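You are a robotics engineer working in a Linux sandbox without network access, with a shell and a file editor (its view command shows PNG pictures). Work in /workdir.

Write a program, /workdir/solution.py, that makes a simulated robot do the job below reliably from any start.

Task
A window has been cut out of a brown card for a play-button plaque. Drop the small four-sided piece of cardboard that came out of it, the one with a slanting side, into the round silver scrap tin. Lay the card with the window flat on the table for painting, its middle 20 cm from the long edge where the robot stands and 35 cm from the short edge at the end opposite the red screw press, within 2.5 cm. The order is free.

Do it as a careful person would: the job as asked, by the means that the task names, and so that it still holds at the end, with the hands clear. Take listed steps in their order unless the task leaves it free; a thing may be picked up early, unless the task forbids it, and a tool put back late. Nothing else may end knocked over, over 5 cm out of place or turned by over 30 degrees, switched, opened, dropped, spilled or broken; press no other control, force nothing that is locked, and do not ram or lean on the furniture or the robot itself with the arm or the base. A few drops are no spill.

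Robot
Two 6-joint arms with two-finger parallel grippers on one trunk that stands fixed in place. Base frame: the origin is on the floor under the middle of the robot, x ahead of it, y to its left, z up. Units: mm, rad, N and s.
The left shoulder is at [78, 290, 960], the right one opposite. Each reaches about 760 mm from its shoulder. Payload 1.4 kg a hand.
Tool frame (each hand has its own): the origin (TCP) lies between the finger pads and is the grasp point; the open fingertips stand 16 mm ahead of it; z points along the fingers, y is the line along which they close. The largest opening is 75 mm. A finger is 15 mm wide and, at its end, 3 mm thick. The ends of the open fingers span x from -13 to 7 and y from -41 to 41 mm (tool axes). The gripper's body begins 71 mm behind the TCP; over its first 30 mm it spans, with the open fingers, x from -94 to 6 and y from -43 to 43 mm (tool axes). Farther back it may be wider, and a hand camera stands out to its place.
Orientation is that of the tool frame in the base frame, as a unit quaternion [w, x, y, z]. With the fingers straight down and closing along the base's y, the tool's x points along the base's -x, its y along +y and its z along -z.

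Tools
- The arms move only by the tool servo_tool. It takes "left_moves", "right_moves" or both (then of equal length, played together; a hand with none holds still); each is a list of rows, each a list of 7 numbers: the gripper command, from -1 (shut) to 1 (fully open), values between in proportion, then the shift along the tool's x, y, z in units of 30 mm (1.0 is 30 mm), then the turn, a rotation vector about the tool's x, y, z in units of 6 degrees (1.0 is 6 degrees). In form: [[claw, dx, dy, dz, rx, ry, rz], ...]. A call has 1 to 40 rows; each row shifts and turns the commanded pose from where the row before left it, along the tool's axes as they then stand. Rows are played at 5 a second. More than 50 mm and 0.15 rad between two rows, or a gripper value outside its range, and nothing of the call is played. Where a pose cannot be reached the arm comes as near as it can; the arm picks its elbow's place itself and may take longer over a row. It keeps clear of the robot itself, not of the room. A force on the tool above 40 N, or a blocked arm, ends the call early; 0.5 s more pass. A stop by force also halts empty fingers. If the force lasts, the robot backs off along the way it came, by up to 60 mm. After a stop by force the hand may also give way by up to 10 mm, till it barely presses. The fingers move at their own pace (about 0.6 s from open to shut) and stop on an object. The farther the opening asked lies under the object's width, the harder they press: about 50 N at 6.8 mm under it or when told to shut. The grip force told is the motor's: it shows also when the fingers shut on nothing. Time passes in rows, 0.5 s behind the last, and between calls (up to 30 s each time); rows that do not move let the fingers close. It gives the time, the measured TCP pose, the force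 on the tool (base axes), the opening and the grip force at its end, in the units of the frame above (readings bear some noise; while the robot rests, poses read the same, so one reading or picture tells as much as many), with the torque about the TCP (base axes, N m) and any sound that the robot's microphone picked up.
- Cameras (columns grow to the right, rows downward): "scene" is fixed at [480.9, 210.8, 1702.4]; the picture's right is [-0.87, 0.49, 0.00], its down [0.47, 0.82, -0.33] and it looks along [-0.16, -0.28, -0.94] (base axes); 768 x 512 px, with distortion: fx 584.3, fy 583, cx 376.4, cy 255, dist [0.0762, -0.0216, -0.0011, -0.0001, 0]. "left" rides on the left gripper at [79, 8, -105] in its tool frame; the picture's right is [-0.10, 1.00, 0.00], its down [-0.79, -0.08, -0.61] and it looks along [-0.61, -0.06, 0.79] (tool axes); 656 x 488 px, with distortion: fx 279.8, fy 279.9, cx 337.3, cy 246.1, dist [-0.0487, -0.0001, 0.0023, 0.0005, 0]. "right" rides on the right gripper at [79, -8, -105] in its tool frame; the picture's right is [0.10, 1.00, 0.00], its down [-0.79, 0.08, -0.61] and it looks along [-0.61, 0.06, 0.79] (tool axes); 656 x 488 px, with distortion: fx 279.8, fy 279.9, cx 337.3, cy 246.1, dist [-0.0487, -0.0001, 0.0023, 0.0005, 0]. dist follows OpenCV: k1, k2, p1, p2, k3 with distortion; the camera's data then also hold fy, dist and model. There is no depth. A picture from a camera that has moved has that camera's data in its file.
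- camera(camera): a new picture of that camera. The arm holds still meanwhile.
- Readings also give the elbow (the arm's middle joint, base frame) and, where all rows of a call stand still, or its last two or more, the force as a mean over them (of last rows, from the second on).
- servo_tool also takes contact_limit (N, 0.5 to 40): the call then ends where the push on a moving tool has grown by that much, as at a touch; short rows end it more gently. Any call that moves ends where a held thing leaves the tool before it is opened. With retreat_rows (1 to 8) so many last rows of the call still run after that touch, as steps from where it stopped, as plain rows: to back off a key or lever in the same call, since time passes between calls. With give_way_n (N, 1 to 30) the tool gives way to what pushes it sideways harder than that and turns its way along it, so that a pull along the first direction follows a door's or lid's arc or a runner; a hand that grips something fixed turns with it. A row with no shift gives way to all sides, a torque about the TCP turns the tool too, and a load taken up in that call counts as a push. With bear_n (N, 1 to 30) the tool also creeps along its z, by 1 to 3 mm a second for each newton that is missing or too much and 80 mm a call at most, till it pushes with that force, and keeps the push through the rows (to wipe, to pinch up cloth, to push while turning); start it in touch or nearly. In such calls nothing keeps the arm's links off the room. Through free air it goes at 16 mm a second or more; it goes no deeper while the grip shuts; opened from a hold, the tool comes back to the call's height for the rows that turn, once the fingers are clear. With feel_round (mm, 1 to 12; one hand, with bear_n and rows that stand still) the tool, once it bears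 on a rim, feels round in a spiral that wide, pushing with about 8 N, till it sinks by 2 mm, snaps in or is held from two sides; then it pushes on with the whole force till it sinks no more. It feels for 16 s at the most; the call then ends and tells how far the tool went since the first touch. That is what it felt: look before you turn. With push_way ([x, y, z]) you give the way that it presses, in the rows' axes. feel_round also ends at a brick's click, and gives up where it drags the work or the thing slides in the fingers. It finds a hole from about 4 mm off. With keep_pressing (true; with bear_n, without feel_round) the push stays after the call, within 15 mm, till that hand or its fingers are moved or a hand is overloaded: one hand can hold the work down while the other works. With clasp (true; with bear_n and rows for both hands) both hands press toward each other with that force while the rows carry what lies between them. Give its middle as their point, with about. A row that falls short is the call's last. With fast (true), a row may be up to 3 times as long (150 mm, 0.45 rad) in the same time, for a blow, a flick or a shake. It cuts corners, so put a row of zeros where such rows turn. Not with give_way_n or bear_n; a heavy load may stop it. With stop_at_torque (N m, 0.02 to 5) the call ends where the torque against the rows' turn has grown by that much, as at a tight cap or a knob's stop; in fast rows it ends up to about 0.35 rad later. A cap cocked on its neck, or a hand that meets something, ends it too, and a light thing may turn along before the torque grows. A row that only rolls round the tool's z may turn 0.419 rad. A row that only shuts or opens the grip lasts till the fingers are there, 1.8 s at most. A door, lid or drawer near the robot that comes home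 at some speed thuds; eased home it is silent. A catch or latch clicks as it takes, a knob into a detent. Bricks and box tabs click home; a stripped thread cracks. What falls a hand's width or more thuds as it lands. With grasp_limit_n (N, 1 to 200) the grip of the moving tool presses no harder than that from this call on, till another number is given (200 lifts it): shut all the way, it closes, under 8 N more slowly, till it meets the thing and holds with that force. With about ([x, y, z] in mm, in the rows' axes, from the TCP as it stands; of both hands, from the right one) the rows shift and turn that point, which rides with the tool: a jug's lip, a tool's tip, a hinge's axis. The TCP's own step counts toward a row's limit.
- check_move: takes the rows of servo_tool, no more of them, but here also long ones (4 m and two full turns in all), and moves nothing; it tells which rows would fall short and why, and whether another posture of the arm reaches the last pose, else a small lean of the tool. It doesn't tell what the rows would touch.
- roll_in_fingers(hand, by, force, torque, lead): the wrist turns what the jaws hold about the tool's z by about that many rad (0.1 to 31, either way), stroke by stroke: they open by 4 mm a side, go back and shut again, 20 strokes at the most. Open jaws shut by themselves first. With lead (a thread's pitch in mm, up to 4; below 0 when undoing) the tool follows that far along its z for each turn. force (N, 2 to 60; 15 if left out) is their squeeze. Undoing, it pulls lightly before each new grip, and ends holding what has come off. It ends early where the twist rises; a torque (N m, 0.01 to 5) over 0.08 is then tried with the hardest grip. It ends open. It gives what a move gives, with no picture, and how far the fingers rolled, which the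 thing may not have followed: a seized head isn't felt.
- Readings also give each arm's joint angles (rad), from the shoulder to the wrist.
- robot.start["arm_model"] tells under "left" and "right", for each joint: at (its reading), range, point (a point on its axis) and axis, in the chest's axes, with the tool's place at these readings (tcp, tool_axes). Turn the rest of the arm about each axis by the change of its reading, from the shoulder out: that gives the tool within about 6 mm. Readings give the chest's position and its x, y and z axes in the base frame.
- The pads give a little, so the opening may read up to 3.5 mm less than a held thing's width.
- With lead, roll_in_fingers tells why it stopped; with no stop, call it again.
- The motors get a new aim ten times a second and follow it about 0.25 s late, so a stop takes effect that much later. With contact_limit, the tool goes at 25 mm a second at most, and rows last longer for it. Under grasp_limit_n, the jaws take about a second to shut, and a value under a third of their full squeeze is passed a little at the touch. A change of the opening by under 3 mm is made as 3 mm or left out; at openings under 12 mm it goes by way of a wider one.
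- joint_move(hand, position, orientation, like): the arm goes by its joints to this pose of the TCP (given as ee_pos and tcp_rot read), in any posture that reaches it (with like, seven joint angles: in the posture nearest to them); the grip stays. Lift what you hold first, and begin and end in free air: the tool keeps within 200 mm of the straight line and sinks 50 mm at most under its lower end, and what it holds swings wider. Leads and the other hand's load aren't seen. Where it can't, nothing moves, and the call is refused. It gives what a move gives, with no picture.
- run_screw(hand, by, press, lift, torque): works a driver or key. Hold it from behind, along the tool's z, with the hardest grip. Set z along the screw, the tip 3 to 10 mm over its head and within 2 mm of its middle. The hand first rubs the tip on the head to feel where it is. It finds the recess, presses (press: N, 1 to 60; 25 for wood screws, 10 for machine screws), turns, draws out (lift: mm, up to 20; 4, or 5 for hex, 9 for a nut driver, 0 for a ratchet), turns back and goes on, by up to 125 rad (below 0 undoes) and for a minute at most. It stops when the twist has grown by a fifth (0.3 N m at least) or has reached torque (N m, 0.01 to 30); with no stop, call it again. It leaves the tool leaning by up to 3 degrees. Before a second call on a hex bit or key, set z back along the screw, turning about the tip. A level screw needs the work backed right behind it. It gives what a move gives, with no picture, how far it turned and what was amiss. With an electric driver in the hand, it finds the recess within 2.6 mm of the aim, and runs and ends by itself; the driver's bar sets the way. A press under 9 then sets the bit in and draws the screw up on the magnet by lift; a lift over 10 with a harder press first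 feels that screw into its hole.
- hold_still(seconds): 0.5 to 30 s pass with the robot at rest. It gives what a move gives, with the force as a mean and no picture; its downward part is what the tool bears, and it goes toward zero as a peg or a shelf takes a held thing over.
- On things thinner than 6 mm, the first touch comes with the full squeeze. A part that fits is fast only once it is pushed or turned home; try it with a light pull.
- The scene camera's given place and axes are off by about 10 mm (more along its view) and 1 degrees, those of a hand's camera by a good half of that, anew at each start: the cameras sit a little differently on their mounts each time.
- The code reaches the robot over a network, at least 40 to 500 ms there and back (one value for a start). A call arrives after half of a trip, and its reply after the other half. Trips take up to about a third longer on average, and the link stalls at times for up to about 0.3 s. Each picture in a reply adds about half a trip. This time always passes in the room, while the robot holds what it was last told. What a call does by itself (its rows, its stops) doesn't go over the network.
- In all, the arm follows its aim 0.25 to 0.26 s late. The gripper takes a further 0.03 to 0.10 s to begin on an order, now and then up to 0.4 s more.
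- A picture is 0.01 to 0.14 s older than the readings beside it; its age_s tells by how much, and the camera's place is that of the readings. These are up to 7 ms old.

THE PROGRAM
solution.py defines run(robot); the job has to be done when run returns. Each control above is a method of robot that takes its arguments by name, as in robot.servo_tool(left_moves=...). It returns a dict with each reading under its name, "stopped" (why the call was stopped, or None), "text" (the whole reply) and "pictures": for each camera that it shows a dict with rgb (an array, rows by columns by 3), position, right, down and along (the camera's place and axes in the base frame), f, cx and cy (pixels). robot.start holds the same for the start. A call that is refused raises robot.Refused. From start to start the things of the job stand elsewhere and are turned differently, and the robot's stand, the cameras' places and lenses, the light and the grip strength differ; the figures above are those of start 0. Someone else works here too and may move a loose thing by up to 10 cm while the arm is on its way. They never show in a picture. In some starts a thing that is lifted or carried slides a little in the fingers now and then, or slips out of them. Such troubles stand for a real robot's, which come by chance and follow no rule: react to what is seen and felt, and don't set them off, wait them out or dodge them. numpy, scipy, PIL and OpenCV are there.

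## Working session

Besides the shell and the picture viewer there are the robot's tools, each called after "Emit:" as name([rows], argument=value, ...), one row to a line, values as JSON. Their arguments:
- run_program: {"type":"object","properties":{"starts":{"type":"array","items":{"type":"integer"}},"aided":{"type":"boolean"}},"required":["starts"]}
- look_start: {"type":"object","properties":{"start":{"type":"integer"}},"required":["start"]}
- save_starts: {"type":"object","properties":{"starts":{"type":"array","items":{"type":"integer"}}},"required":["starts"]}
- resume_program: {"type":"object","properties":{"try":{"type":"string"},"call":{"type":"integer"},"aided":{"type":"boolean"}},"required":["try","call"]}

Start 0 reads:
clock: 0.0
left_ee_pos: [300.8, 145.9, 994.1]
left_tcp_rot: [0.003, 0.002, 1.0, 0.001]
left_wrist_force: [-0.8, 0.1, 0.3]
left_ft_torque: [-0.03, -0.02, -0.03]
left_opening: 75.0
left_gripper_force: 0.1
left_joint angles: [0.497, 0.194, 0.0, 1.555, 1.388, 1.576, 0.496]
left_elbow: [122.1, 266.1, 1218.7]
right_ee_pos: [289.4, -164.6, 993.8]
right_tcp_rot: [-0.001, 0.001, 1.0, 0.004]
right_wrist_force: [-0.5, -0.1, 0.1]
right_ft_torque: [0.03, 0.0, 0.02]
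right_opening: 75.0
right_gripper_force: 0.2
right_joint angles: [0.456, 0.124, 0.0, 1.639, 1.375, 1.562, 0.457]
right_elbow: [107.1, -276.9, 1222.1]
chest position: [0.1, 0.0, 960.1]
chest axes: [[1.0, -0.0002, 0.0], [0.0002, 1.0, 0.0], [0.0, 0.0, 1.0]]
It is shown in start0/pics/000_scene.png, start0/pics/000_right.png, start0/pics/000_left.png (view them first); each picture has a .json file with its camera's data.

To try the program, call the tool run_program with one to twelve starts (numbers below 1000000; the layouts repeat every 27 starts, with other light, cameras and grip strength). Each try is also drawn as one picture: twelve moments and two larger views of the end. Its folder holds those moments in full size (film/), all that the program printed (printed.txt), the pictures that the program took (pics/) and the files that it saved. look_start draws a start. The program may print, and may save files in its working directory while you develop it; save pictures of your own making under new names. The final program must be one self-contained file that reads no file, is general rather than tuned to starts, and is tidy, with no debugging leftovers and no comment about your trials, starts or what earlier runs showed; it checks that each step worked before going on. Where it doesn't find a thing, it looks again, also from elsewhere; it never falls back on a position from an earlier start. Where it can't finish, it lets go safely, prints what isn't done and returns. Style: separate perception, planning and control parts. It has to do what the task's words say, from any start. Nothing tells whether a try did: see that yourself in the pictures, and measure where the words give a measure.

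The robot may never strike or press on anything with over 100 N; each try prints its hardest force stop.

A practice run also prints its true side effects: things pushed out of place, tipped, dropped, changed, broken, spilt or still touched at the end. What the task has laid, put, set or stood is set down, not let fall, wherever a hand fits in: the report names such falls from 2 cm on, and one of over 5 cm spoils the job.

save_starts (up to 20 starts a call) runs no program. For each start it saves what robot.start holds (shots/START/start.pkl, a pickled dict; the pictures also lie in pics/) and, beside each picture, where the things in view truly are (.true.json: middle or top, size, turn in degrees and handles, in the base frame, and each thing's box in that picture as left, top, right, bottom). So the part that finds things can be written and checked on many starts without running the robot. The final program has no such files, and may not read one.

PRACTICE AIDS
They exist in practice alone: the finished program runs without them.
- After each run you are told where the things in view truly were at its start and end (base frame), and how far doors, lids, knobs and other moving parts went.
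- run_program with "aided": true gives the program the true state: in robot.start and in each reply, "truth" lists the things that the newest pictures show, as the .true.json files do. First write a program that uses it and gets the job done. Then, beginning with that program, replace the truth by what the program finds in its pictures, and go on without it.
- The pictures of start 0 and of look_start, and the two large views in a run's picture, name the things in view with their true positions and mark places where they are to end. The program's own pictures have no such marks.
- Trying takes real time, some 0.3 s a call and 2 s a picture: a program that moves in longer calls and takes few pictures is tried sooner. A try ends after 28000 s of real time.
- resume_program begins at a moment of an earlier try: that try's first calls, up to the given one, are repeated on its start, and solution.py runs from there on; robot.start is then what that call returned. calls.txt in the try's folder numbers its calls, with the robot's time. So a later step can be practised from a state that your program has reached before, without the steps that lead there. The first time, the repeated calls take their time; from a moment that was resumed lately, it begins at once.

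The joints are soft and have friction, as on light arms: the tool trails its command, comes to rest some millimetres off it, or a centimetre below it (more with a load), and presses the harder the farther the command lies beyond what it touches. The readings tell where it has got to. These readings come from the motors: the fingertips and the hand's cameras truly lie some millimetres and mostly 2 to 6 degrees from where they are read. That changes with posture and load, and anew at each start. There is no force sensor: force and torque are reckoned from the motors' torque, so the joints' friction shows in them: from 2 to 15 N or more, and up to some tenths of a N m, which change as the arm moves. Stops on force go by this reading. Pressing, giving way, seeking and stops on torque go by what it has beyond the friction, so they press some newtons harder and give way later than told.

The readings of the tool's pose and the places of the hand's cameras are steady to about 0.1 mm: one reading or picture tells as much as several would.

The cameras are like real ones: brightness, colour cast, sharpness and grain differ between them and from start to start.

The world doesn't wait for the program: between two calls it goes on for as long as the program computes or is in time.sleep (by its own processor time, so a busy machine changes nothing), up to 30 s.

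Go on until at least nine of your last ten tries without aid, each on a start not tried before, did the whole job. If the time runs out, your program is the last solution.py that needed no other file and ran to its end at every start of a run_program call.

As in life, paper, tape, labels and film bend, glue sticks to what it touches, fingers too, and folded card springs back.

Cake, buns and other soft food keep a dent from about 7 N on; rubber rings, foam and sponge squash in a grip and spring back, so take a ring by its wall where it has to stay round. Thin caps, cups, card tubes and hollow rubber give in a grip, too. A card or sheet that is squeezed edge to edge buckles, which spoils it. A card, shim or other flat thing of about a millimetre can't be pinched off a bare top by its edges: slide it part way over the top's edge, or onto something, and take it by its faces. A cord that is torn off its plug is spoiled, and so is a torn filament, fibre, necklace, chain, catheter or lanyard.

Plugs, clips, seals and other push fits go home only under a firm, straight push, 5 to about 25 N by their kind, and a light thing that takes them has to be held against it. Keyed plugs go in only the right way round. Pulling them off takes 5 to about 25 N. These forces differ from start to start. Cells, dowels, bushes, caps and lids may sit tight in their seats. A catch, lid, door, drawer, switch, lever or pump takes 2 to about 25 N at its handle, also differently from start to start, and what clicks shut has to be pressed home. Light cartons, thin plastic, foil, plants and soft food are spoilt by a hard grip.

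```bash
cd /workdir; ls -laR . | head -50; cat start0/pics/*.json; python3 -c "import sys, numpy, scipy, cv2; print(sys.version, numpy.__version__, scipy.__version__, cv2.__version__)"; nproc
```

```text
.:
total 16
drwxr-xr-x  4 agent agent 4096 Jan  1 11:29 .
drwxr-xr-x 22 root  root  4096 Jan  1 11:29 ..
drwxr-xr-x  2 agent agent 4096 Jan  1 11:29 pics
drwxr-xr-x  3 agent agent 4096 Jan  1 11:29 start0

./pics:
total 8
drwxr-xr-x 2 agent agent 4096 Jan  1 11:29 .
drwxr-xr-x 4 agent agent 4096 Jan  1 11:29 ..

./start0:
total 12
drwxr-xr-x 3 agent agent 4096 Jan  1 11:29 .
drwxr-xr-x 4 agent agent 4096 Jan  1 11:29 ..
drwxr-xr-x 2 agent agent 4096 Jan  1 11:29 pics

./start0/pics:
total 1228
drwxr-xr-x 2 agent agent   4096 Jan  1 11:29 .
drwxr-xr-x 3 agent agent   4096 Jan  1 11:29 ..
-rw-r--r-- 1 agent agent    275 Jan  1  1970 000_left.json
-rw-r--r-- 1 agent agent 439724 Jan  1  1970 000_left.png
-rw-r--r-- 1 agent agent    275 Jan  1  1970 000_right.json
-rw-r--r-- 1 agent agent 369362 Jan  1  1970 000_right.png
-rw-r--r-- 1 agent agent    274 Jan  1  1970 000_scene.json
-rw-r--r-- 1 agent agent 418134 Jan  1  1970 000_scene.png
{"position": [220.4, 153.6, 1098.7], "right": [0.1006, 0.9949, 0.0041], "down": [0.783, -0.0817, 0.6166], "along": [0.6139, -0.0588, -0.7873], "f": 279.8, "cx": 337.3, "cy": 246.1, "fy": 279.9, "dist": [-0.0487, -0.0001, 0.0023, 0.0005, 0], "model": "radial", "age_s": 0.088}{"position": [210.1, -172.9, 1098.6], "right": [-0.0964, 0.9953, 0.0099], "down": [0.7885, 0.0703, 0.611], "along": [0.6075, 0.0667, -0.7916], "f": 279.8, "cx": 337.3, "cy": 246.1, "fy": 279.9, "dist": [-0.0487, -0.0001, 0.0023, 0.0005, 0], "model": "radial", "age_s": 0.099}{"position": [480.9, 210.8, 1702.4], "right": [-0.87, 0.4931, 0.0], "down": [0.4659, 0.8221, -0.3273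], "along": [-0.1614, -0.2847, -0.9449], "f": 584.3, "cx": 376.4, "cy": 255.0, "fy": 583.0, "dist": [0.0762, -0.0216, -0.0011, -0.0001, 0], "model": "radial", "age_s": 0.107}3.13.15 (main, Aug  5 2026, 12:25:43) [GCC 15.3.0] 2.3.5 1.16.1 4.12.0
2
```

View /workdir/start0/pics/000_scene.png

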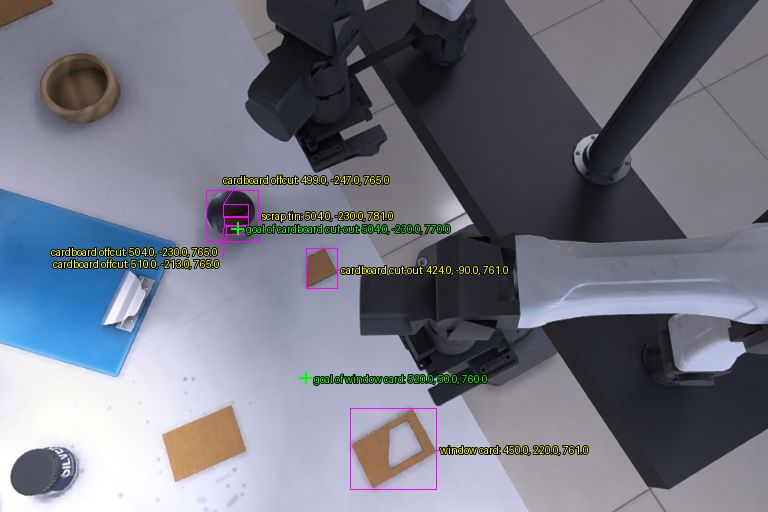

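View /workdir/start0/pics/000_right.png

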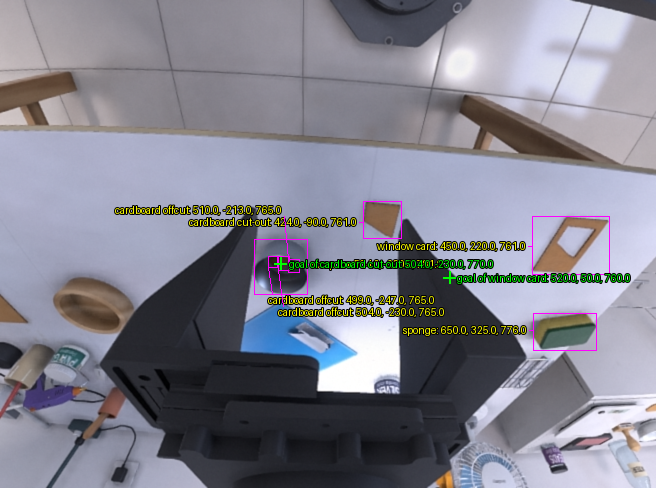

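View /workdir/start0/pics/000_left.png

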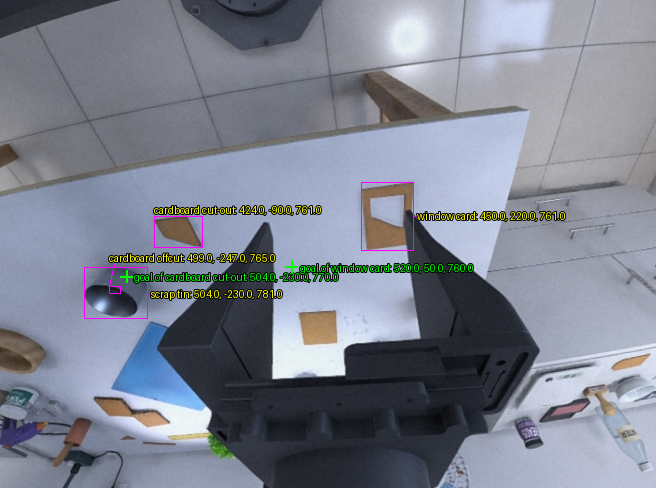

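Emit:
save_starts(starts=[0,1,2,3,4,5,6,7,8,9,10,11,12,13,14,15,16,17,18,19])

```text
shots/0: start.pkl, pics/000_scene.true.json, pics/000_right.true.json, pics/000_left.true.json
shots/1: start.pkl, pics/000_scene.true.json, pics/000_right.true.json, pics/000_left.true.json
shots/2: start.pkl, pics/000_scene.true.json, pics/000_right.true.json, pics/000_left.true.json
shots/3: start.pkl, pics/000_scene.true.json, pics/000_right.true.json, pics/000_left.true.json
shots/4: start.pkl, pics/000_scene.true.json, pics/000_right.true.json, pics/000_left.true.json
shots/5: start.pkl, pics/000_scene.true.json, pics/000_right.true.json, pics/000_left.true.json
shots/6: start.pkl, pics/000_scene.true.json, pics/000_right.true.json, pics/000_left.true.json
shots/7: start.pkl, pics/000_scene.true.json, pics/000_right.true.json, pics/000_left.true.json
shots/8: start.pkl, pics/000_scene.true.json, pics/000_right.true.json, pics/000_left.true.json
shots/9: start.pkl, pics/000_scene.true.json, pics/000_right.true.json, pics/000_left.true.json
shots/10: start.pkl, pics/000_scene.true.json, pics/000_right.true.json, pics/000_left.true.json
shots/11: start.pkl, pics/000_scene.true.json, pics/000_right.true.json, pics/000_left.true.json
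shots/12: start.pkl, pics/000_scene.true.json, pics/000_right.true.json, pics/000_left.true.json
shots/13: start.pkl, pics/000_scene.true.json, pics/000_right.true.json, pics/000_left.true.json
shots/14: start.pkl, pics/000_scene.true.json, pics/000_right.true.json, pics/000_left.true.json
shots/15: start.pkl, pics/000_scene.true.json, pics/000_right.true.json, pics/000_left.true.json
shots/16: start.pkl, pics/000_scene.true.json, pics/000_right.true.json, pics/000_left.true.json
shots/17: start.pkl, pics/000_scene.true.json, pics/000_right.true.json, pics/000_left.true.json
shots/18: start.pkl, pics/000_scene.true.json, pics/000_right.true.json, pics/000_left.true.json
shots/19: start.pkl, pics/000_scene.true.json, pics/000_right.true.json, pics/000_left.true.json
```

Emit:
look_start(start=1)

```text
clock: 0.0
left_ee_pos: [313.3, 112.3, 994.4]
left_tcp_rot: [0.0, 0.001, 1.0, -0.004]
left_wrist_force: [-0.6, 0.9, -0.6]
left_ft_torque: [0.02, 0.01, 0.0]
left_opening: 75.0
left_gripper_force: 0.1
left_joint angles: [0.562, 0.305, 0.0, 1.415, 1.417, 1.566, 0.56]
left_elbow: [144.0, 247.0, 1212.0]
right_ee_pos: [294.6, -154.5, 993.2]
right_tcp_rot: [-0.001, -0.001, 1.0, 0.003]
right_wrist_force: [-0.4, 0.3, -0.5]
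right_ft_torque: [0.02, -0.04, 0.02]
right_opening: 75.0
right_gripper_force: 0.1
right_joint angles: [0.478, 0.161, 0.0, 1.599, 1.381, 1.564, 0.476]
right_elbow: [114.9, -271.1, 1220.9]
chest position: [-0.1, -0.1, 959.9]
chest axes: [[1.0, -0.0002, 0.0], [0.0002, 1.0, 0.0], [0.0, 0.0, 1.0]]
pictures: runs/002_start1/pics/000_scene.png, runs/002_start1/pics/000_right.png, runs/002_start1/pics/000_left.png
```

```bash
cd /workdir; ls -R shots/0 runs; cat shots/0/pics/*.true.json; python3 -c "
import pickle
d=pickle.load(open('shots/0/start.pkl','rb'))
for k,v in d.items():
    if k=='pictures':
        for c,p in v.items():
            print(c,{a:(b if a!='rgb' else b.shape) for a,b in p.items()})
    else: print(k,repr(v))
"
```

```text
runs:
002_start1

runs/002_start1:
pics

runs/002_start1/pics:
000_left.json
000_left.png
000_right.json
000_right.png
000_scene.json
000_scene.png

shots/0:
pics
start.pkl

shots/0/pics:
000_left.json
000_left.png
000_left.true.json
000_right.json
000_right.png
000_right.true.json
000_scene.json
000_scene.png
000_scene.true.json
{"time_s": 0.0, "things": [{"name": "cardboard cut-out", "centre": [424.0, -90.0, 761.0], "size": [49.0, 57.0, 3.0], "yaw": -90.0, "tilt": 0, "foot_top_z": [760.0, 763.0], "box": [154, 216, 202, 247]}, {"name": "scrap tin", "centre": [504.0, -230.0, 781.0], "size": [80.0, 78.0, 42.0], "yaw": 157.0, "tilt": 0, "foot_top_z": [760.0, 802.0], "box": [84, 267, 147, 318]}, {"name": "window card", "centre": [450.0, 220.0, 761.0], "size": [71.0, 108.0, 3.0], "yaw": -90.0, "tilt": 0, "foot_top_z": [760.0, 763.0], "box": [361, 182, 413, 250]}, {"name": "front strip", "top": [450.0, -400.0, 760.0], "size": [1200.0, 250.0], "yaw": -90.0}, {"name": "cardboard offcut", "centre": [499.0, -247.0, 765.0], "size": [42.0, 14.0,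 3.0], "yaw": 165.0, "tilt": 0, "foot_top_z": [764.0, 767.0], "box": [109, 286, 120, 293]}, {"name": "cardboard offcut", "centre": [504.0, -230.0, 765.0], "size": [39.0, 14.0, 3.0], "yaw": 159.0, "tilt": 0, "foot_top_z": [764.0, 767.0]}, {"name": "cardboard offcut", "centre": [510.0, -213.0, 765.0], "size": [36.0, 14.0, 3.0], "yaw": 153.0, "tilt": 0, "foot_top_z": [764.0, 767.0]}, {"name": "sponge", "centre": [650.0, 325.0, 776.0], "corners": [[691.0, 289.0, 763.0], [667.0, 376.0, 763.0], [610.0, 360.0, 763.0], [633.0, 274.0, 789.0]], "top_z": 792.0}]}{"time_s": 0.0, "things": [{"name": "cardboard cut-out", "centre": [424.0, -90.0, 761.0], "size": [49.0, 57.0, 3.0], "yaw": -90.0, "tilt": 0, "foot_top_z": [760.0, 763.0], "box": [363, 201, 401, 238]}, {"name": "scrap tin", "centre": [504.0, -230.0, 781.0], "size": [80.0, 78.0, 42.0], "yaw": 157.0, "tilt": 0, "foot_top_z": [760.0, 802.0], "box": [254, 239, 307, 294]}, {"name": "window card", "centre": [450.0, 220.0, 761.0], "size": [71.0, 108.0, 3.0], "yaw": -90.0, "tilt": 0, "foot_top_z": [760.0, 763.0], "box": [532, 216, 609, 274]}, {"name": "front strip", "top": [450.0, -400.0, 760.0], "size": [1200.0, 250.0], "yaw": -90.0}, {"name": "cardboard offcut", "centre": [499.0, -247.0, 765.0], "size": [42.0, 14.0, 3.0], "yaw": 165.0, "tilt": 0, "foot_top_z": [764.0, 767.0], "box": [268, 256, 277, 267]}, {"name": "cardboard offcut", "centre": [504.0, -230.0, 765.0], "size": [39.0, 14.0, 3.0], "yaw": 159.0, "tilt": 0, "foot_top_z": [764.0, 767.0], "box": [278, 256, 289, 270]}, {"name": "cardboard offcut", "centre": [510.0, -213.0, 765.0], "size": [36.0, 14.0, 3.0], "yaw": 153.0, "tilt": 0, "foot_top_z": [764.0, 767.0], "box": [288, 259, 299, 272]}, {"name": "sponge", "centre": [650.0, 325.0, 776.0], "corners": [[691.0, 289.0, 763.0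], [667.0, 376.0, 763.0], [610.0, 360.0, 763.0], [633.0, 274.0, 789.0]], "top_z": 792.0, "box": [533, 313, 596, 350]}]}{"time_s": 0.0, "things": [{"name": "cardboard cut-out", "centre": [424.0, -90.0, 761.0], "size": [49.0, 57.0, 3.0], "yaw": -90.0, "tilt": 0, "foot_top_z": [760.0, 763.0], "box": [306, 248, 337, 288]}, {"name": "scrap tin", "centre": [504.0, -230.0, 781.0], "size": [80.0, 78.0, 42.0], "yaw": 157.0, "tilt": 0, "foot_top_z": [760.0, 802.0], "box": [206, 190, 258, 241]}, {"name": "window card", "centre": [450.0, 220.0, 761.0], "size": [71.0, 108.0, 3.0], "yaw": -90.0, "tilt": 0, "foot_top_z": [760.0, 763.0], "box": [350, 408, 436, 489]}, {"name": "front strip", "top": [450.0, -400.0, 760.0], "size": [1200.0, 250.0], "yaw": -90.0}, {"name": "cardboard offcut", "centre": [499.0, -247.0, 765.0], "size": [42.0, 14.0, 3.0], "yaw": 165.0, "tilt": 0, "foot_top_z": [764.0, 767.0], "box": [223, 204, 248, 217]}, {"name": "cardboard offcut", "centre": [504.0, -230.0, 765.0], "size": [39.0, 14.0, 3.0], "yaw": 159.0, "tilt": 0, "foot_top_z": [764.0, 767.0], "box": [224, 216, 248, 225]}, {"name": "cardboard offcut", "centre": [510.0, -213.0, 765.0], "size": [36.0, 14.0, 3.0], "yaw": 153.0, "tilt": 0, "foot_top_z": [764.0, 767.0], "box": [226, 226, 245, 234]}, {"name": "sponge", "centre": [650.0, 325.0, 776.0], "corners": [[691.0, 289.0, 763.0], [667.0, 376.0, 763.0], [610.0, 360.0, 763.0], [633.0, 274.0, 789.0]], "top_z": 792.0}]}stopped None
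text 'clock: 0.0\nleft_ee_pos: [300.8, 145.9, 994.1]\nleft_tcp_rot: [0.003, 0.002, 1.0, 0.001]\nleft_wrist_force: [-0.8, 0.1, 0.3]\nleft_ft_torque: [-0.03, -0.02, -0.03]\nleft_opening: 75.0\nleft_gripper_force: 0.1\nleft_joint angles: [0.497, 0.194, 0.0, 1.555, 1.388, 1.576, 0.496]\nleft_elbow: [122.1, 266.1, 1218.7]\nright_ee_pos: [289.4, -164.6, 993.8]\nright_tcp_rot: [-0.001, 0.001, 1.0, 0.004]\nright_wrist_force: [-0.5, -0.1, 0.1]\nright_ft_torque: [0.03, 0.0, 0.02]\nright_opening: 75.0\nright_gripper_force: 0.2\nright_joint angles: [0.456, 0.124, 0.0, 1.639, 1.375, 1.562, 0.457]\nright_elbow: [107.1, -276.9, 1222.1]\nchest position: [0.1, 0.0, 960.1]\nchest axes: [[1.0, -0.0002, 0.0], [0.0002, 1.0, 0.0], [0.0, 0.0, 1.0]]'
clock 0.0
left_ee_pos [300.8, 145.9, 994.1]
left_tcp_rot [0.003, 0.002, 1.0, 0.001]
left_wrist_force [-0.8, 0.1, 0.3]
left_ft_torque [-0.03, -0.02, -0.03]
left_opening 75.0
left_gripper_force 0.1
left_joint angles [0.497, 0.194, 0.0, 1.555, 1.388, 1.576, 0.496]
left_elbow [122.1, 266.1, 1218.7]
right_ee_pos [289.4, -164.6, 993.8]
right_tcp_rot [-0.001, 0.001, 1.0, 0.004]
right_wrist_force [-0.5, -0.1, 0.1]
right_ft_torque [0.03, 0.0, 0.02]
right_opening 75.0
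right_gripper_force 0.2
right_joint angles [0.456, 0.124, 0.0, 1.639, 1.375, 1.562, 0.457]
right_elbow [107.1, -276.9, 1222.1]
chest position [0.1, 0.0, 960.1]
chest axes [[1.0, -0.0002, 0.0], [0.0002, 1.0, 0.0], [0.0, 0.0, 1.0]]
scene {'position': array([ 480.9,  210.8, 1702.4]), 'right': array([-0.87  ,  0.4931,  0.    ]), 'down': array([ 0.4659,  0.8221, -0.3273]), 'along': array([-0.1614, -0.2847, -0.9449]), 'f': 584.3, 'cx': 376.4, 'cy': 255.0, 'fy': 583.0, 'dist': array([ 0.0762, -0.0216, -0.0011, -0.0001,  0.    ]), 'model': 'radial', 'age_s': 0.107, 'rgb': (512, 768, 3)}
right {'position': array([ 210.1, -172.9, 1098.6]), 'right': array([-0.0964,  0.9953,  0.0099]), 'down': array([0.7885, 0.0703, 0.611 ]), 'along': array([ 0.6075,  0.0667, -0.7916]), 'f': 279.8, 'cx': 337.3, 'cy': 246.1, 'fy': 279.9, 'dist': array([-0.0487, -0.0001,  0.0023,  0.0005,  0.    ]), 'model': 'radial', 'age_s': 0.099, 'rgb': (488, 656, 3)}
left {'position': array([ 220.4,  153.6, 1098.7]), 'right': array([0.1006, 0.9949, 0.0041]), 'down': array([ 0.783 , -0.0817,  0.6166]), 'along': array([ 0.6139, -0.0588, -0.7873]), 'f': 279.8, 'cx': 337.3, 'cy': 246.1, 'fy': 279.9, 'dist': array([-0.0487, -0.0001,  0.0023,  0.0005,  0.    ]), 'model': 'radial', 'age_s': 0.088, 'rgb': (488, 656, 3)}
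arm_model {'left': {'at': [0.49829, 0.19408, 0.0, 1.55509, 1.38771, 1.57533, 0.49532], 'range': [[-2.58309, 3.01942], [-1.53589, 2.05949], [0.0, 0.0], [0.03491, 3.05433], [-1.53589, 1.53589], [0.03491, 3.10669], [-2.05949, 2.05949]], 'point': [[60.0, 300.0, -40.9], [77.6, 290.4, 0.0], [77.6, 290.4, 0.0], [122.3, 266.1, 259.0], [343.4, 145.8, 274.6], [378.5, 126.7, 200.8], [344.0, 145.7, 165.3]], 'axis': [[0.0, 0.0, -1.0], [0.4779, 0.8784, 0.0], [0.0, 0.0, 0.0], [0.4779, 0.8784, 0.0], [0.4779, 0.8784, 0.0], [0.8784, -0.4779, 0.0048], [-0.0064, -0.0018, 1.0]], 'slides': [False, False, False, False, False, False, False], 'tcp': [300.8, 146.0, 34.0], 'tool_axes': [[-1.0, 0.0029, -0.0064], [0.0029, 1.0, 0.0018], [0.0064, 0.0018, -1.0]]}, 'right': {'at': [0.45571, 0.12462, 0.0, 1.63886, 1.37584, 1.56294, 0.45658], 'range': [[-2.58309, 3.01942], [-1.53589, 2.05949], [0.0, 0.0], [0.03491, 3.05433], [-1.53589, 1.53589], [0.03491, 3.10669], [-2.05949, 2.05949]], 'point': [[60.0, -300.0, -40.9], [77.9, -291.2, 0.0], [77.9, -291.2, 0.0], [107.4, -276.7, 262.0], [333.7, -165.8, 273.9], [369.3, -148.4, 200.0], [333.8, -165.5, 164.6]], 'axis': [[0.0, 0.0, 1.0], [-0.4401, 0.8979, 0.0], [0.0, 0.0, 0.0], [-0.4401, 0.8979, 0.0], [-0.4401, 0.8979, 0.0], [-0.8979, -0.4401, -0.0022], [-0.0015, 0.008, -1.0]], 'slides': [False, False, False, False, False, False, False], 'tcp': [289.6, -164.4, 33.7], 'tool_axes': [[-1.0, 0.0008, 0.0015], [0.0008, 1.0, 0.008], [-0.0015, 0.008, -1.0]]}}
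```

Emit:
save_starts(starts=[20,21,22,23,24,25,26,27,28,29,30,31,32,33,34,35,36,37,38,39])

```text
shots/20: start.pkl, pics/000_scene.true.json, pics/000_right.true.json, pics/000_left.true.json
shots/21: start.pkl, pics/000_scene.true.json, pics/000_right.true.json, pics/000_left.true.json
shots/22: start.pkl, pics/000_scene.true.json, pics/000_right.true.json, pics/000_left.true.json
shots/23: start.pkl, pics/000_scene.true.json, pics/000_right.true.json, pics/000_left.true.json
shots/24: start.pkl, pics/000_scene.true.json, pics/000_right.true.json, pics/000_left.true.json
shots/25: start.pkl, pics/000_scene.true.json, pics/000_right.true.json, pics/000_left.true.json
shots/26: start.pkl, pics/000_scene.true.json, pics/000_right.true.json, pics/000_left.true.json
shots/27: start.pkl, pics/000_scene.true.json, pics/000_right.true.json, pics/000_left.true.json
shots/28: start.pkl, pics/000_scene.true.json, pics/000_right.true.json, pics/000_left.true.json
shots/29: start.pkl, pics/000_scene.true.json, pics/000_right.true.json, pics/000_left.true.json
shots/30: start.pkl, pics/000_scene.true.json, pics/000_right.true.json, pics/000_left.true.json
shots/31: start.pkl, pics/000_scene.true.json, pics/000_right.true.json, pics/000_left.true.json
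shots/32: start.pkl, pics/000_scene.true.json, pics/000_right.true.json, pics/000_left.true.json
shots/33: start.pkl, pics/000_scene.true.json, pics/000_right.true.json, pics/000_left.true.json
shots/34: start.pkl, pics/000_scene.true.json, pics/000_right.true.json, pics/000_left.true.json
shots/35: start.pkl, pics/000_scene.true.json, pics/000_right.true.json, pics/000_left.true.json
shots/36: start.pkl, pics/000_scene.true.json, pics/000_right.true.json, pics/000_left.true.json
shots/37: start.pkl, pics/000_scene.true.json, pics/000_right.true.json, pics/000_left.true.json
shots/38: start.pkl, pics/000_scene.true.json, pics/000_right.true.json, pics/000_left.true.json
shots/39: start.pkl, pics/000_scene.true.json, pics/000_right.true.json, pics/000_left.true.json
```

```bash
cd /workdir; mkdir -p dev view; cat > dev/table.py <<'E'
import json,pickle,glob,numpy as np
for s in range(40):
    th={}
    for c in ('scene','left','right'):
        for t in json.load(open(f'shots/{s}/pics/000_{c}.true.json'))['things']:
            th.setdefault(t['name'],t)
    d=pickle.load(open(f'shots/{s}/start.pkl','rb'))
    def f(n):
        t=th.get(n)
        if not t: return 'None'
        return f"{t.get('centre',t.get('top'))} {t['size']} {t['yaw']}"
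    print(s,'cut',f('cardboard cut-out'),'| card',f('window card'),'| tin',f('scrap tin'),'| fs',f('front strip'),[n for n in th if n not in('cardboard cut-out','window card','scrap tin','front strip','cardboard offcut')], d['pictures']['scene']['position'], d['chest position'])
E
python3 dev/table.py | sed 's/\.0//g'
cat > dev/sheet.py <<'E'
import sys,pickle,numpy as np,cv2
from PIL import Image
cam=sys.argv[1]; out=sys.argv[2]; ss=[int(a) for a in sys.argv[3:]]
ims=[]
for s in ss:
    d=pickle.load(open(f'shots/{s}/start.pkl','rb'))
    im=d['pictures'][cam]['rgb'].copy()
    cv2.putText(im,str(s),(5,30),0,1,(255,0,0),2)
    ims.append(im)
while len(ims)%3: ims.append(ims[0]*0)
Image.fromarray(np.vstack([np.hstack(ims[i:i+3]) for i in range(0,len(ims),3)])).save(out)
E
python3 dev/sheet.py scene view/s0.png 0 1 2 3 4 5 6 7 8; python3 dev/sheet.py scene view/s1.png 9 10 11 12 13 14 15 16 17; python3 dev/sheet.py scene view/s2.png 18 19 20 21 22 23 24 25 26
```

```text
0 cut [424, -90, 761] [49, 57, 3] -90 | card [450, 220, 761] [71, 108, 3] -90 | tin [504, -230, 781] [80, 78, 42] 157 | fs [450, -400, 760] [1200, 250] -90 ['sponge'] [ 480.9  210.8 1702.4] [0.1, 0, 960.1]
1 cut [474, -140, 761] [49, 57, 3] -90 | card [500, 170, 761] [71, 108, 3] -90 | tin [586, -192, 781] [80, 78, 42] -109 | fs [500, -450, 760] [1200, 250] -90 [] [ 568.7 -278.6 1661.7] [-0.1, -0.1, 959.9]
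2 cut [424, -140, 761] [49, 57, 3] -90 | card [450, 170, 761] [71, 108, 3] -90 | tin [515, -327, 781] [80, 78, 42] 172 | fs [450, -450, 760] [1200, 250] -90 [] [ 494.9  -85.  1751.5] [-0.1, -0, 960]
3 cut [424, -190, 761] [49, 57, 3] -90 | card [450, 120, 761] [71, 108, 3] -90 | tin [521, -230, 781] [80, 78, 42] 175 | fs [450, -500, 760] [1200, 250] -90 [] [ 616.4  115.8 1649. ] [0, 0.2, 959.9]
4 cut [374, -40, 761] [49, 57, 3] -90 | card [400, 270, 761] [71, 108, 3] -90 | tin [455, -2, 781] [80, 78, 42] 73 | fs [400, -350, 760] [1200, 250] -90 ['sponge', 'face card'] [ 508.4   44.1 1641.4] [-0.2, 0.1, 960]
5 cut [474, -140, 761] [49, 57, 3] -90 | card [500, 170, 761] [71, 108, 3] -90 | tin [555, -217, 781] [80, 78, 42] -22 | fs [500, -450, 760] [1200, 250] -90 [] [ 467.5  -19.4 1718.6] [-0.1, -0.1, 960]
6 cut [374, -90, 761] [49, 57, 3] -90 | card [400, 220, 761] [71, 108, 3] -90 | tin [451, -118, 781] [80, 78, 42] -87 | fs [400, -400, 760] [1200, 250] -90 ['sponge', 'face card', 'board clip'] [ 495.1  278.9 1634.9] [-0.1, -0.1, 960.1]
7 cut [474, -90, 761] [49, 57, 3] -90 | card [500, 220, 761] [71, 108, 3] -90 | tin [581, -282, 781] [80, 78, 42] -119 | fs [500, -400, 760] [1200, 250] -90 [] [ 523.8  250.5 2081. ] [-0, -0, 960]
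8 cut [524, -40, 761] [49, 57, 3] -90 | card [550, 270, 761] [71, 108, 3] -90 | tin [583, -211, 781] [80, 78, 42] 29 | fs [550, -350, 760] [1200, 250] -90 [] [ 664.7 -107.9 1712.1] [0.1, 0, 960.2]
9 cut [424, -90, 761] [49, 57, 3] -90 | card [450, 220, 761] [71, 108, 3] -90 | tin [510, -183, 781] [80, 78, 42] 128 | fs [450, -400, 760] [1200, 250] -90 ['sponge', 'face card'] [ 662.5   28.8 1672.6] [0.1, 0, 959.9]
10 cut [424, -40, 761] [49, 57, 3] -90 | card [450, 270, 761] [71, 108, 3] -90 | tin [474, -206, 781] [80, 78, 42] -134 | fs [450, -350, 760] [1200, 250] -90 [] [ 499.4  303.3 1682.4] [0.2, 0, 960]
11 cut [424, -90, 761] [49, 57, 3] -90 | card [450, 220, 761] [71, 108, 3] -90 | tin [520, -63, 781] [80, 78, 42] -105 | fs [450, -400, 760] [1200, 250] -90 ['sponge'] [ 613.    81.1 1638. ] [-0.1, -0.1, 959.9]
12 cut [474, -40, 761] [49, 57, 3] -90 | card [500, 270, 761] [71, 108, 3] -90 | tin [574, -250, 781] [80, 78, 42] 124 | fs [500, -350, 760] [1200, 250] -90 [] [ 627.  -308.9 1748. ] [0.1, -0.1, 960.1]
13 cut [424, -40, 761] [49, 57, 3] -90 | card [450, 270, 761] [71, 108, 3] -90 | tin [494, -162, 781] [80, 78, 42] 36 | fs [450, -350, 760] [1200, 250] -90 [] [ 641.6   65.6 1683.8] [0, 0.1, 959.9]
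14 cut [524, -90, 761] [49, 57, 3] -90 | card [550, 220, 761] [71, 108, 3] -90 | tin [639, -90, 781] [80, 78, 42] 162 | fs [550, -400, 760] [1200, 250] -90 [] [ 338.5  200.6 1676.9] [-0, 0, 960]
15 cut [524, -40, 761] [49, 57, 3] -90 | card [550, 270, 761] [71, 108, 3] -90 | tin [608, -37, 781] [80, 78, 42] 76 | fs [550, -350, 760] [1200, 250] -90 [] [ 495.2  -12.1 1795.5] [0, -0, 959.9]
16 cut [424, -90, 761] [49, 57, 3] -90 | card [450, 220, 761] [71, 108, 3] -90 | tin [522, -239, 781] [80, 78, 42] -36 | fs [450, -400, 760] [1200, 250] -90 [] [ 450.5   70.5 2098. ] [0.1, -0.1, 960]
17 cut [474, -40, 761] [49, 57, 3] -90 | card [500, 270, 761] [71, 108, 3] -90 | tin [553, -226, 781] [80, 78, 42] 21 | fs [500, -350, 760] [1200, 250] -90 [] [ 397.2  305.7 1706.4] [-0.1, -0, 960]
18 cut [574, -40, 761] [49, 57, 3] -90 | card [600, 270, 761] [71, 108, 3] -90 | tin [654, -51, 781] [80, 78, 42] -95 | fs [600, -350, 760] [1200, 250] -90 [] [ 524.  -309.1 1771.8] [-0, -0, 959.9]
19 cut [474, -140, 761] [49, 57, 3] -90 | card [500, 170, 761] [71, 108, 3] -90 | tin [558, -274, 781] [80, 78, 42] 177 | fs [500, -450, 760] [1200, 250] -90 [] [ 568.1  -30.2 1754. ] [-0.1, 0.1, 960]
20 cut [424, -40, 761] [49, 57, 3] -90 | card [450, 270, 761] [71, 108, 3] -90 | tin [518, -106, 781] [80, 78, 42] 169 | fs [450, -350, 760] [1200, 250] -90 ['press-out ring'] [ 440.9   81.8 1785.2] [0, 0.1, 959.9]
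21 cut [524, -40, 761] [49, 57, 3] -90 | card [550, 270, 761] [71, 108, 3] -90 | tin [618, -195, 781] [80, 78, 42] 13 | fs [550, -350, 760] [1200, 250] -90 [] [ 725.8  199.3 1688.8] [-0.1, 0, 960]
22 cut [524, -90, 761] [49, 57, 3] -90 | card [550, 220, 761] [71, 108, 3] -90 | tin [627, -205, 781] [80, 78, 42] 137 | fs [550, -400, 760] [1200, 250] -90 [] [ 457.6 -167.1 1731.9] [-0.2, -0, 960]
23 cut [374, -40, 761] [49, 57, 3] -90 | card [400, 270, 761] [71, 108, 3] -90 | tin [433, -121, 781] [80, 78, 42] 175 | fs [400, -350, 760] [1200, 250] -90 ['sponge', 'face card', 'board clip'] [ 435.6  284.5 2031.2] [-0.2, -0.1, 960.1]
24 cut [424, -40, 761] [49, 57, 3] -90 | card [450, 270, 761] [71, 108, 3] -90 | tin [510, -123, 781] [80, 78, 42] -1 | fs [450, -350, 760] [1200, 250] -90 ['press-out ring'] [ 269.  -335.7 1750.6] [0.1, 0.1, 960.1]
25 cut [574, -90, 761] [49, 57, 3] -90 | card [600, 220, 761] [71, 108, 3] -90 | tin [667, -117, 781] [80, 78, 42] 123 | fs [600, -400, 760] [1200, 250] -90 [] [ 553.3  302.7 1682.8] [-0.1, -0.1, 959.9]
26 cut [474, -90, 761] [49, 57, 3] -90 | card [500, 220, 761] [71, 108, 3] -90 | tin [555, -284, 781] [80, 78, 42] -61 | fs [500, -400, 760] [1200, 250] -90 [] [ 615.5 -119.6 1736.5] [0, -0.1, 960]
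27 cut [424, -90, 761] [49, 57, 3] -90 | card [450, 220, 761] [71, 108, 3] -90 | tin [504, -230, 781] [80, 78, 42] 157 | fs [450, -400, 760] [1200, 250] -90 ['face card', 'sponge'] [ 570.5 -360.9 1721. ] [0.1, 0, 959.9]
28 cut [474, -140, 761] [49, 57, 3] -90 | card [500, 170, 761] [71, 108, 3] -90 | tin [586, -192, 781] [80, 78, 42] -109 | fs [500, -450, 760] [1200, 250] -90 [] [ 609.9  -57.6 1697.8] [0.1, -0.2, 960.1]
29 cut [424, -140, 761] [49, 57, 3] -90 | card [450, 170, 761] [71, 108, 3] -90 | tin [515, -327, 781] [80, 78, 42] 172 | fs [450, -450, 760] [1200, 250] -90 [] [ 581.2  225.3 2050.5] [0.1, -0.1, 960]
30 cut [424, -190, 761] [49, 57, 3] -90 | card [450, 120, 761] [71, 108, 3] -90 | tin [521, -230, 781] [80, 78, 42] 175 | fs [450, -500, 760] [1200, 250] -90 [] [ 600.6  -35.6 1674. ] [-0.1, -0.1, 960.2]
31 cut [374, -40, 761] [49, 57, 3] -90 | card [400, 270, 761] [71, 108, 3] -90 | tin [455, -2, 781] [80, 78, 42] 73 | fs [400, -350, 760] [1200, 250] -90 ['sponge', 'face card'] [ 551.4  183.  1992.1] [-0.1, 0, 960.1]
32 cut [474, -140, 761] [49, 57, 3] -90 | card [500, 170, 761] [71, 108, 3] -90 | tin [555, -217, 781] [80, 78, 42] -22 | fs [500, -450, 760] [1200, 250] -90 [] [ 431.6 -149.2 1711.4] [-0, -0, 960]
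33 cut [374, -90, 761] [49, 57, 3] -90 | card [400, 220, 761] [71, 108, 3] -90 | tin [451, -118, 781] [80, 78, 42] -87 | fs [400, -400, 760] [1200, 250] -90 ['face card', 'sponge'] [ 560.6  120.8 1648.6] [-0.1, -0.2, 959.8]
34 cut [474, -90, 761] [49, 57, 3] -90 | card [500, 220, 761] [71, 108, 3] -90 | tin [581, -282, 781] [80, 78, 42] -119 | fs [500, -400, 760] [1200, 250] -90 [] [ 577.3  -87.9 1756.4] [0.1, 0.1, 960]
35 cut [524, -40, 761] [49, 57, 3] -90 | card [550, 270, 761] [71, 108, 3] -90 | tin [583, -211, 781] [80, 78, 42] 29 | fs [550, -350, 760] [1200, 250] -90 [] [ 568.6   27.6 1742.8] [0.1, -0.2, 959.9]
36 cut [424, -90, 761] [49, 57, 3] -90 | card [450, 220, 761] [71, 108, 3] -90 | tin [510, -183, 781] [80, 78, 42] 128 | fs [450, -400, 760] [1200, 250] -90 ['sponge'] [ 392.1  -15.  1781.6] [-0.1, 0, 960]
37 cut [424, -40, 761] [49, 57, 3] -90 | card [450, 270, 761] [71, 108, 3] -90 | tin [474, -206, 781] [80, 78, 42] -134 | fs [450, -350, 760] [1200, 250] -90 [] [ 622.2 -125.7 1686. ] [0.1, -0.1, 959.9]
38 cut [424, -90, 761] [49, 57, 3] -90 | card [450, 220, 761] [71, 108, 3] -90 | tin [520, -63, 781] [80, 78, 42] -105 | fs [450, -400, 760] [1200, 250] -90 ['sponge', 'face card'] [ 493.8 -386.5 1714.8] [-0.1, -0.2, 959.8]
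39 cut [474, -40, 761] [49, 57, 3] -90 | card [500, 270, 761] [71, 108, 3] -90 | tin [574, -250, 781] [80, 78, 42] 124 | fs [500, -350, 760] [1200, 250] -90 [] [ 558.5   89.2 1761.7] [-0, 0, 960]
```

View /workdir/view/s0.png

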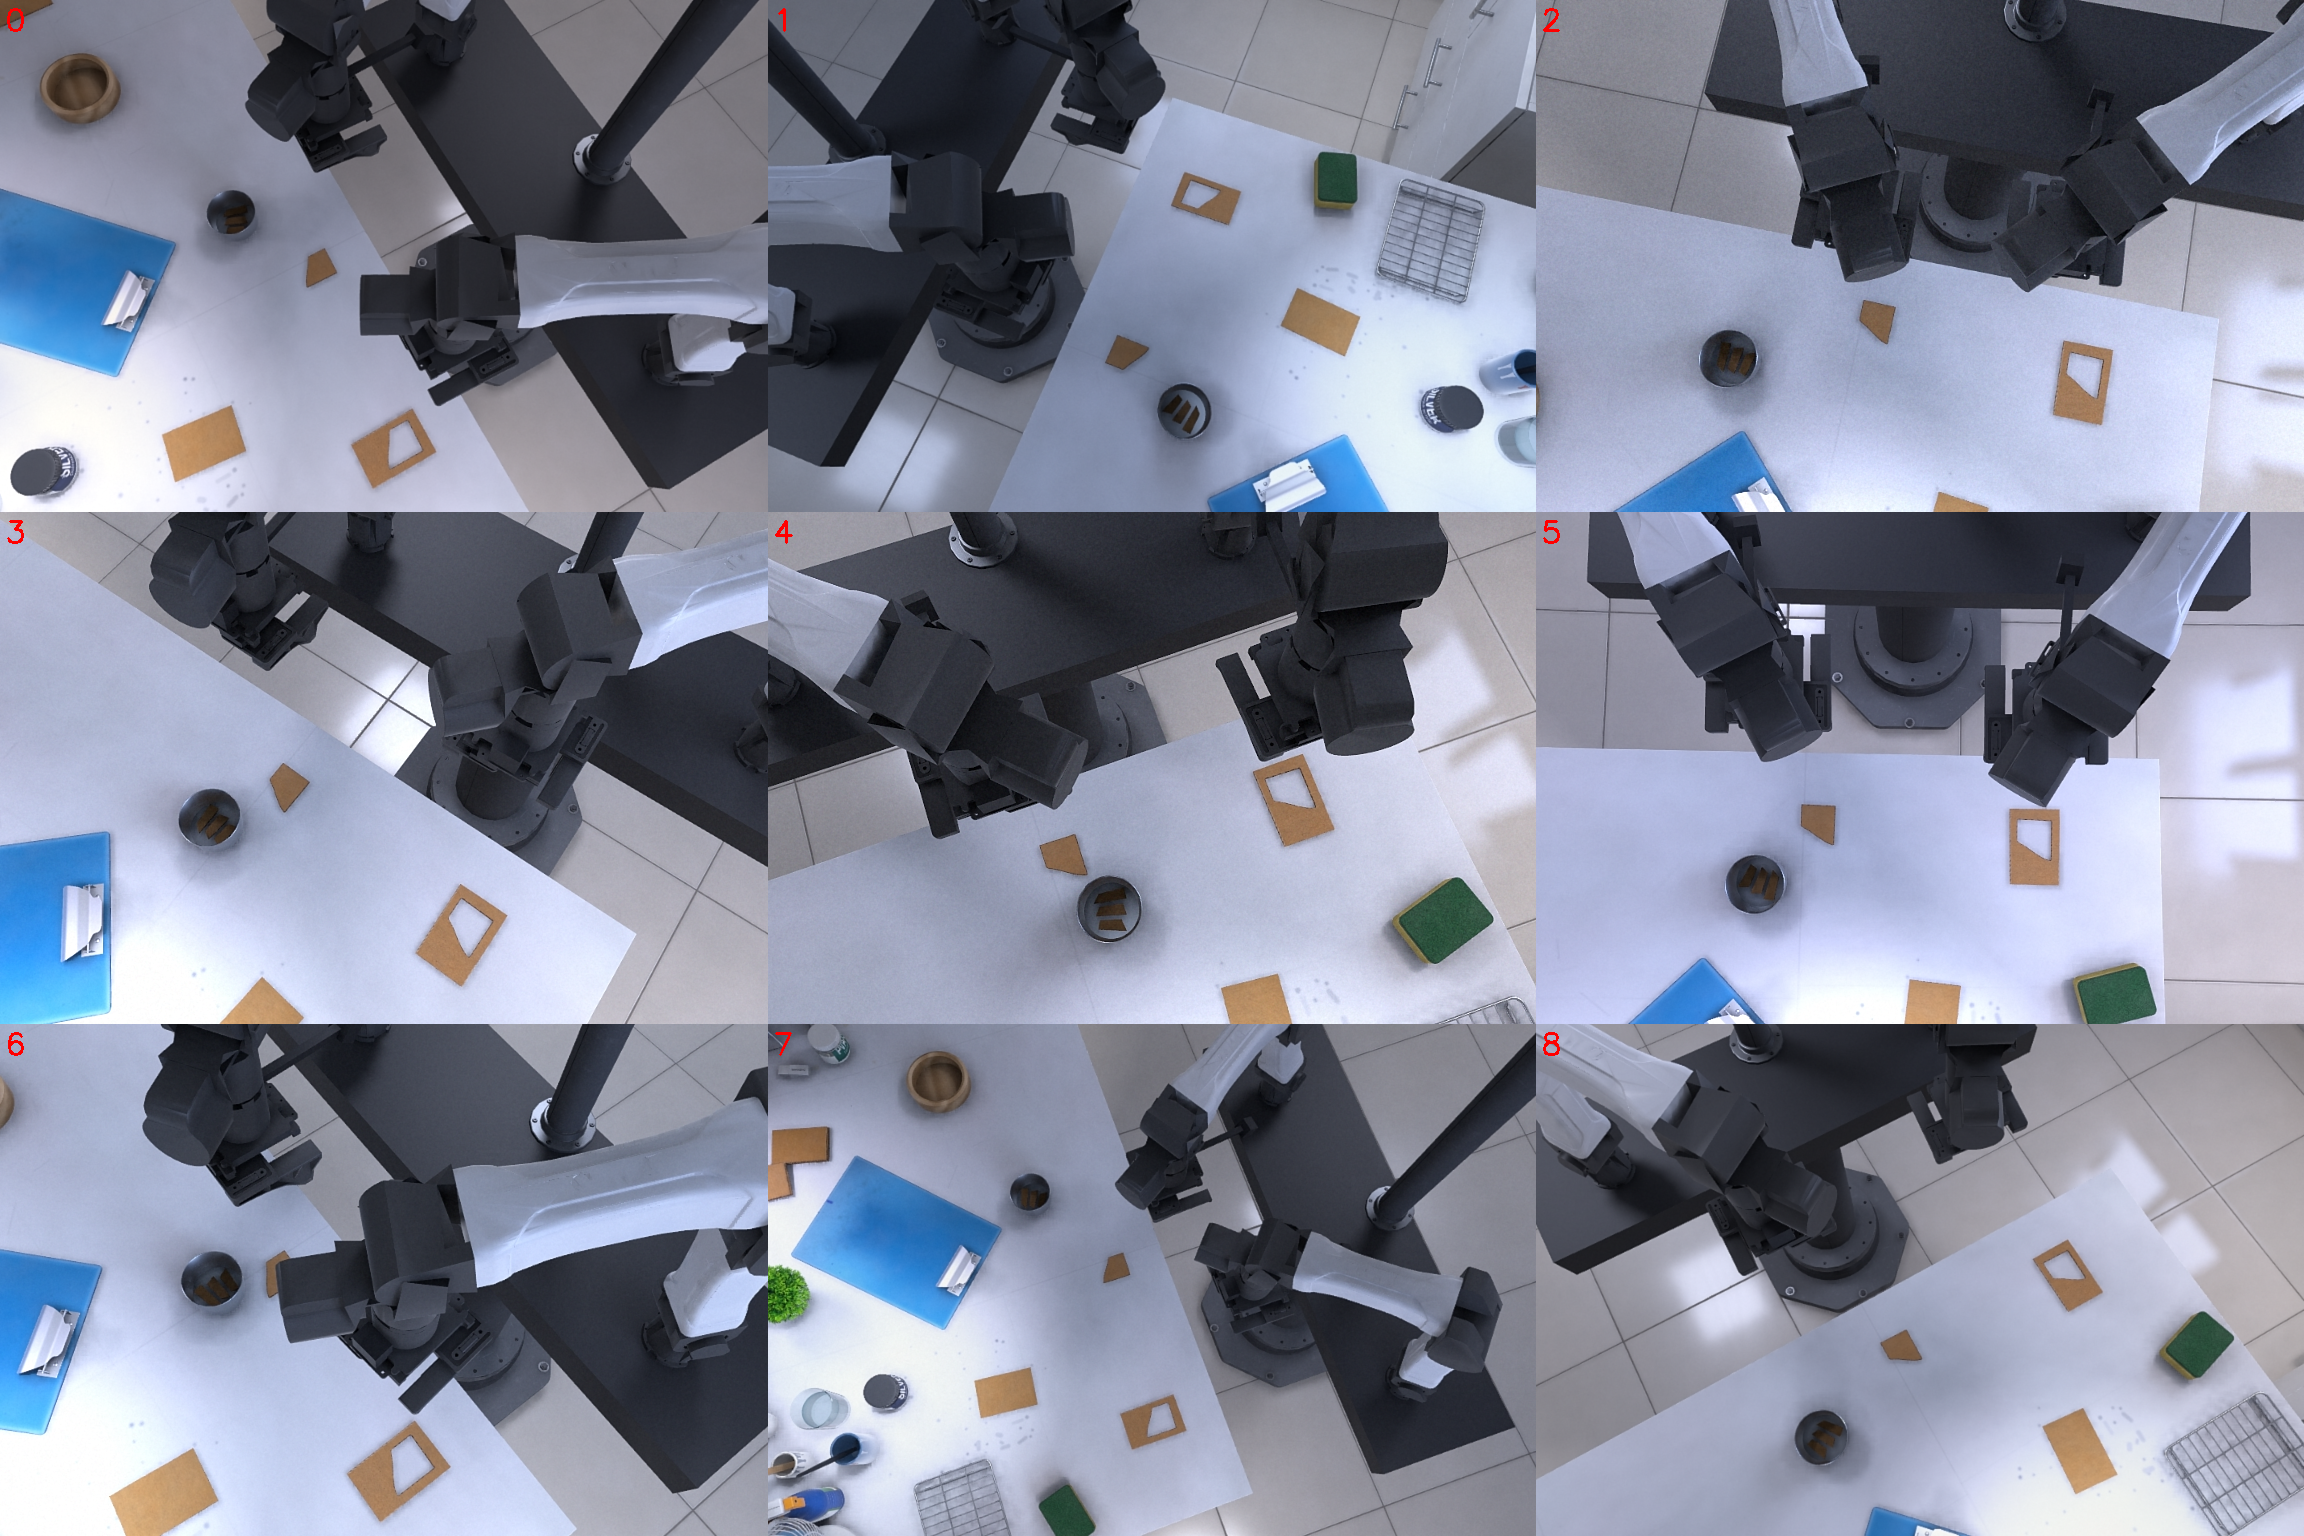

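```bash
cd /workdir; python3 - <<'E'
from PIL import Image
for n in ('s1','s2'):
    im=Image.open(f'view/{n}.png'); im.resize((im.width*2//3,im.height*2//3),Image.LANCZOS).save(f'view/{n}_small.jpg',quality=88)
E
python3 dev/sheet.py left view/l0.png 1 3 4 8 18 23; python3 dev/sheet.py right view/r0.png 1 3 4 8 18 23
python3 - <<'E'
from PIL import Image
for n in ('l0','r0'):
    im=Image.open(f'/workdir/view/{n}.png'); im.save(f'/workdir/view/{n}.jpg',quality=88)
E
```

```text
(no output)
```

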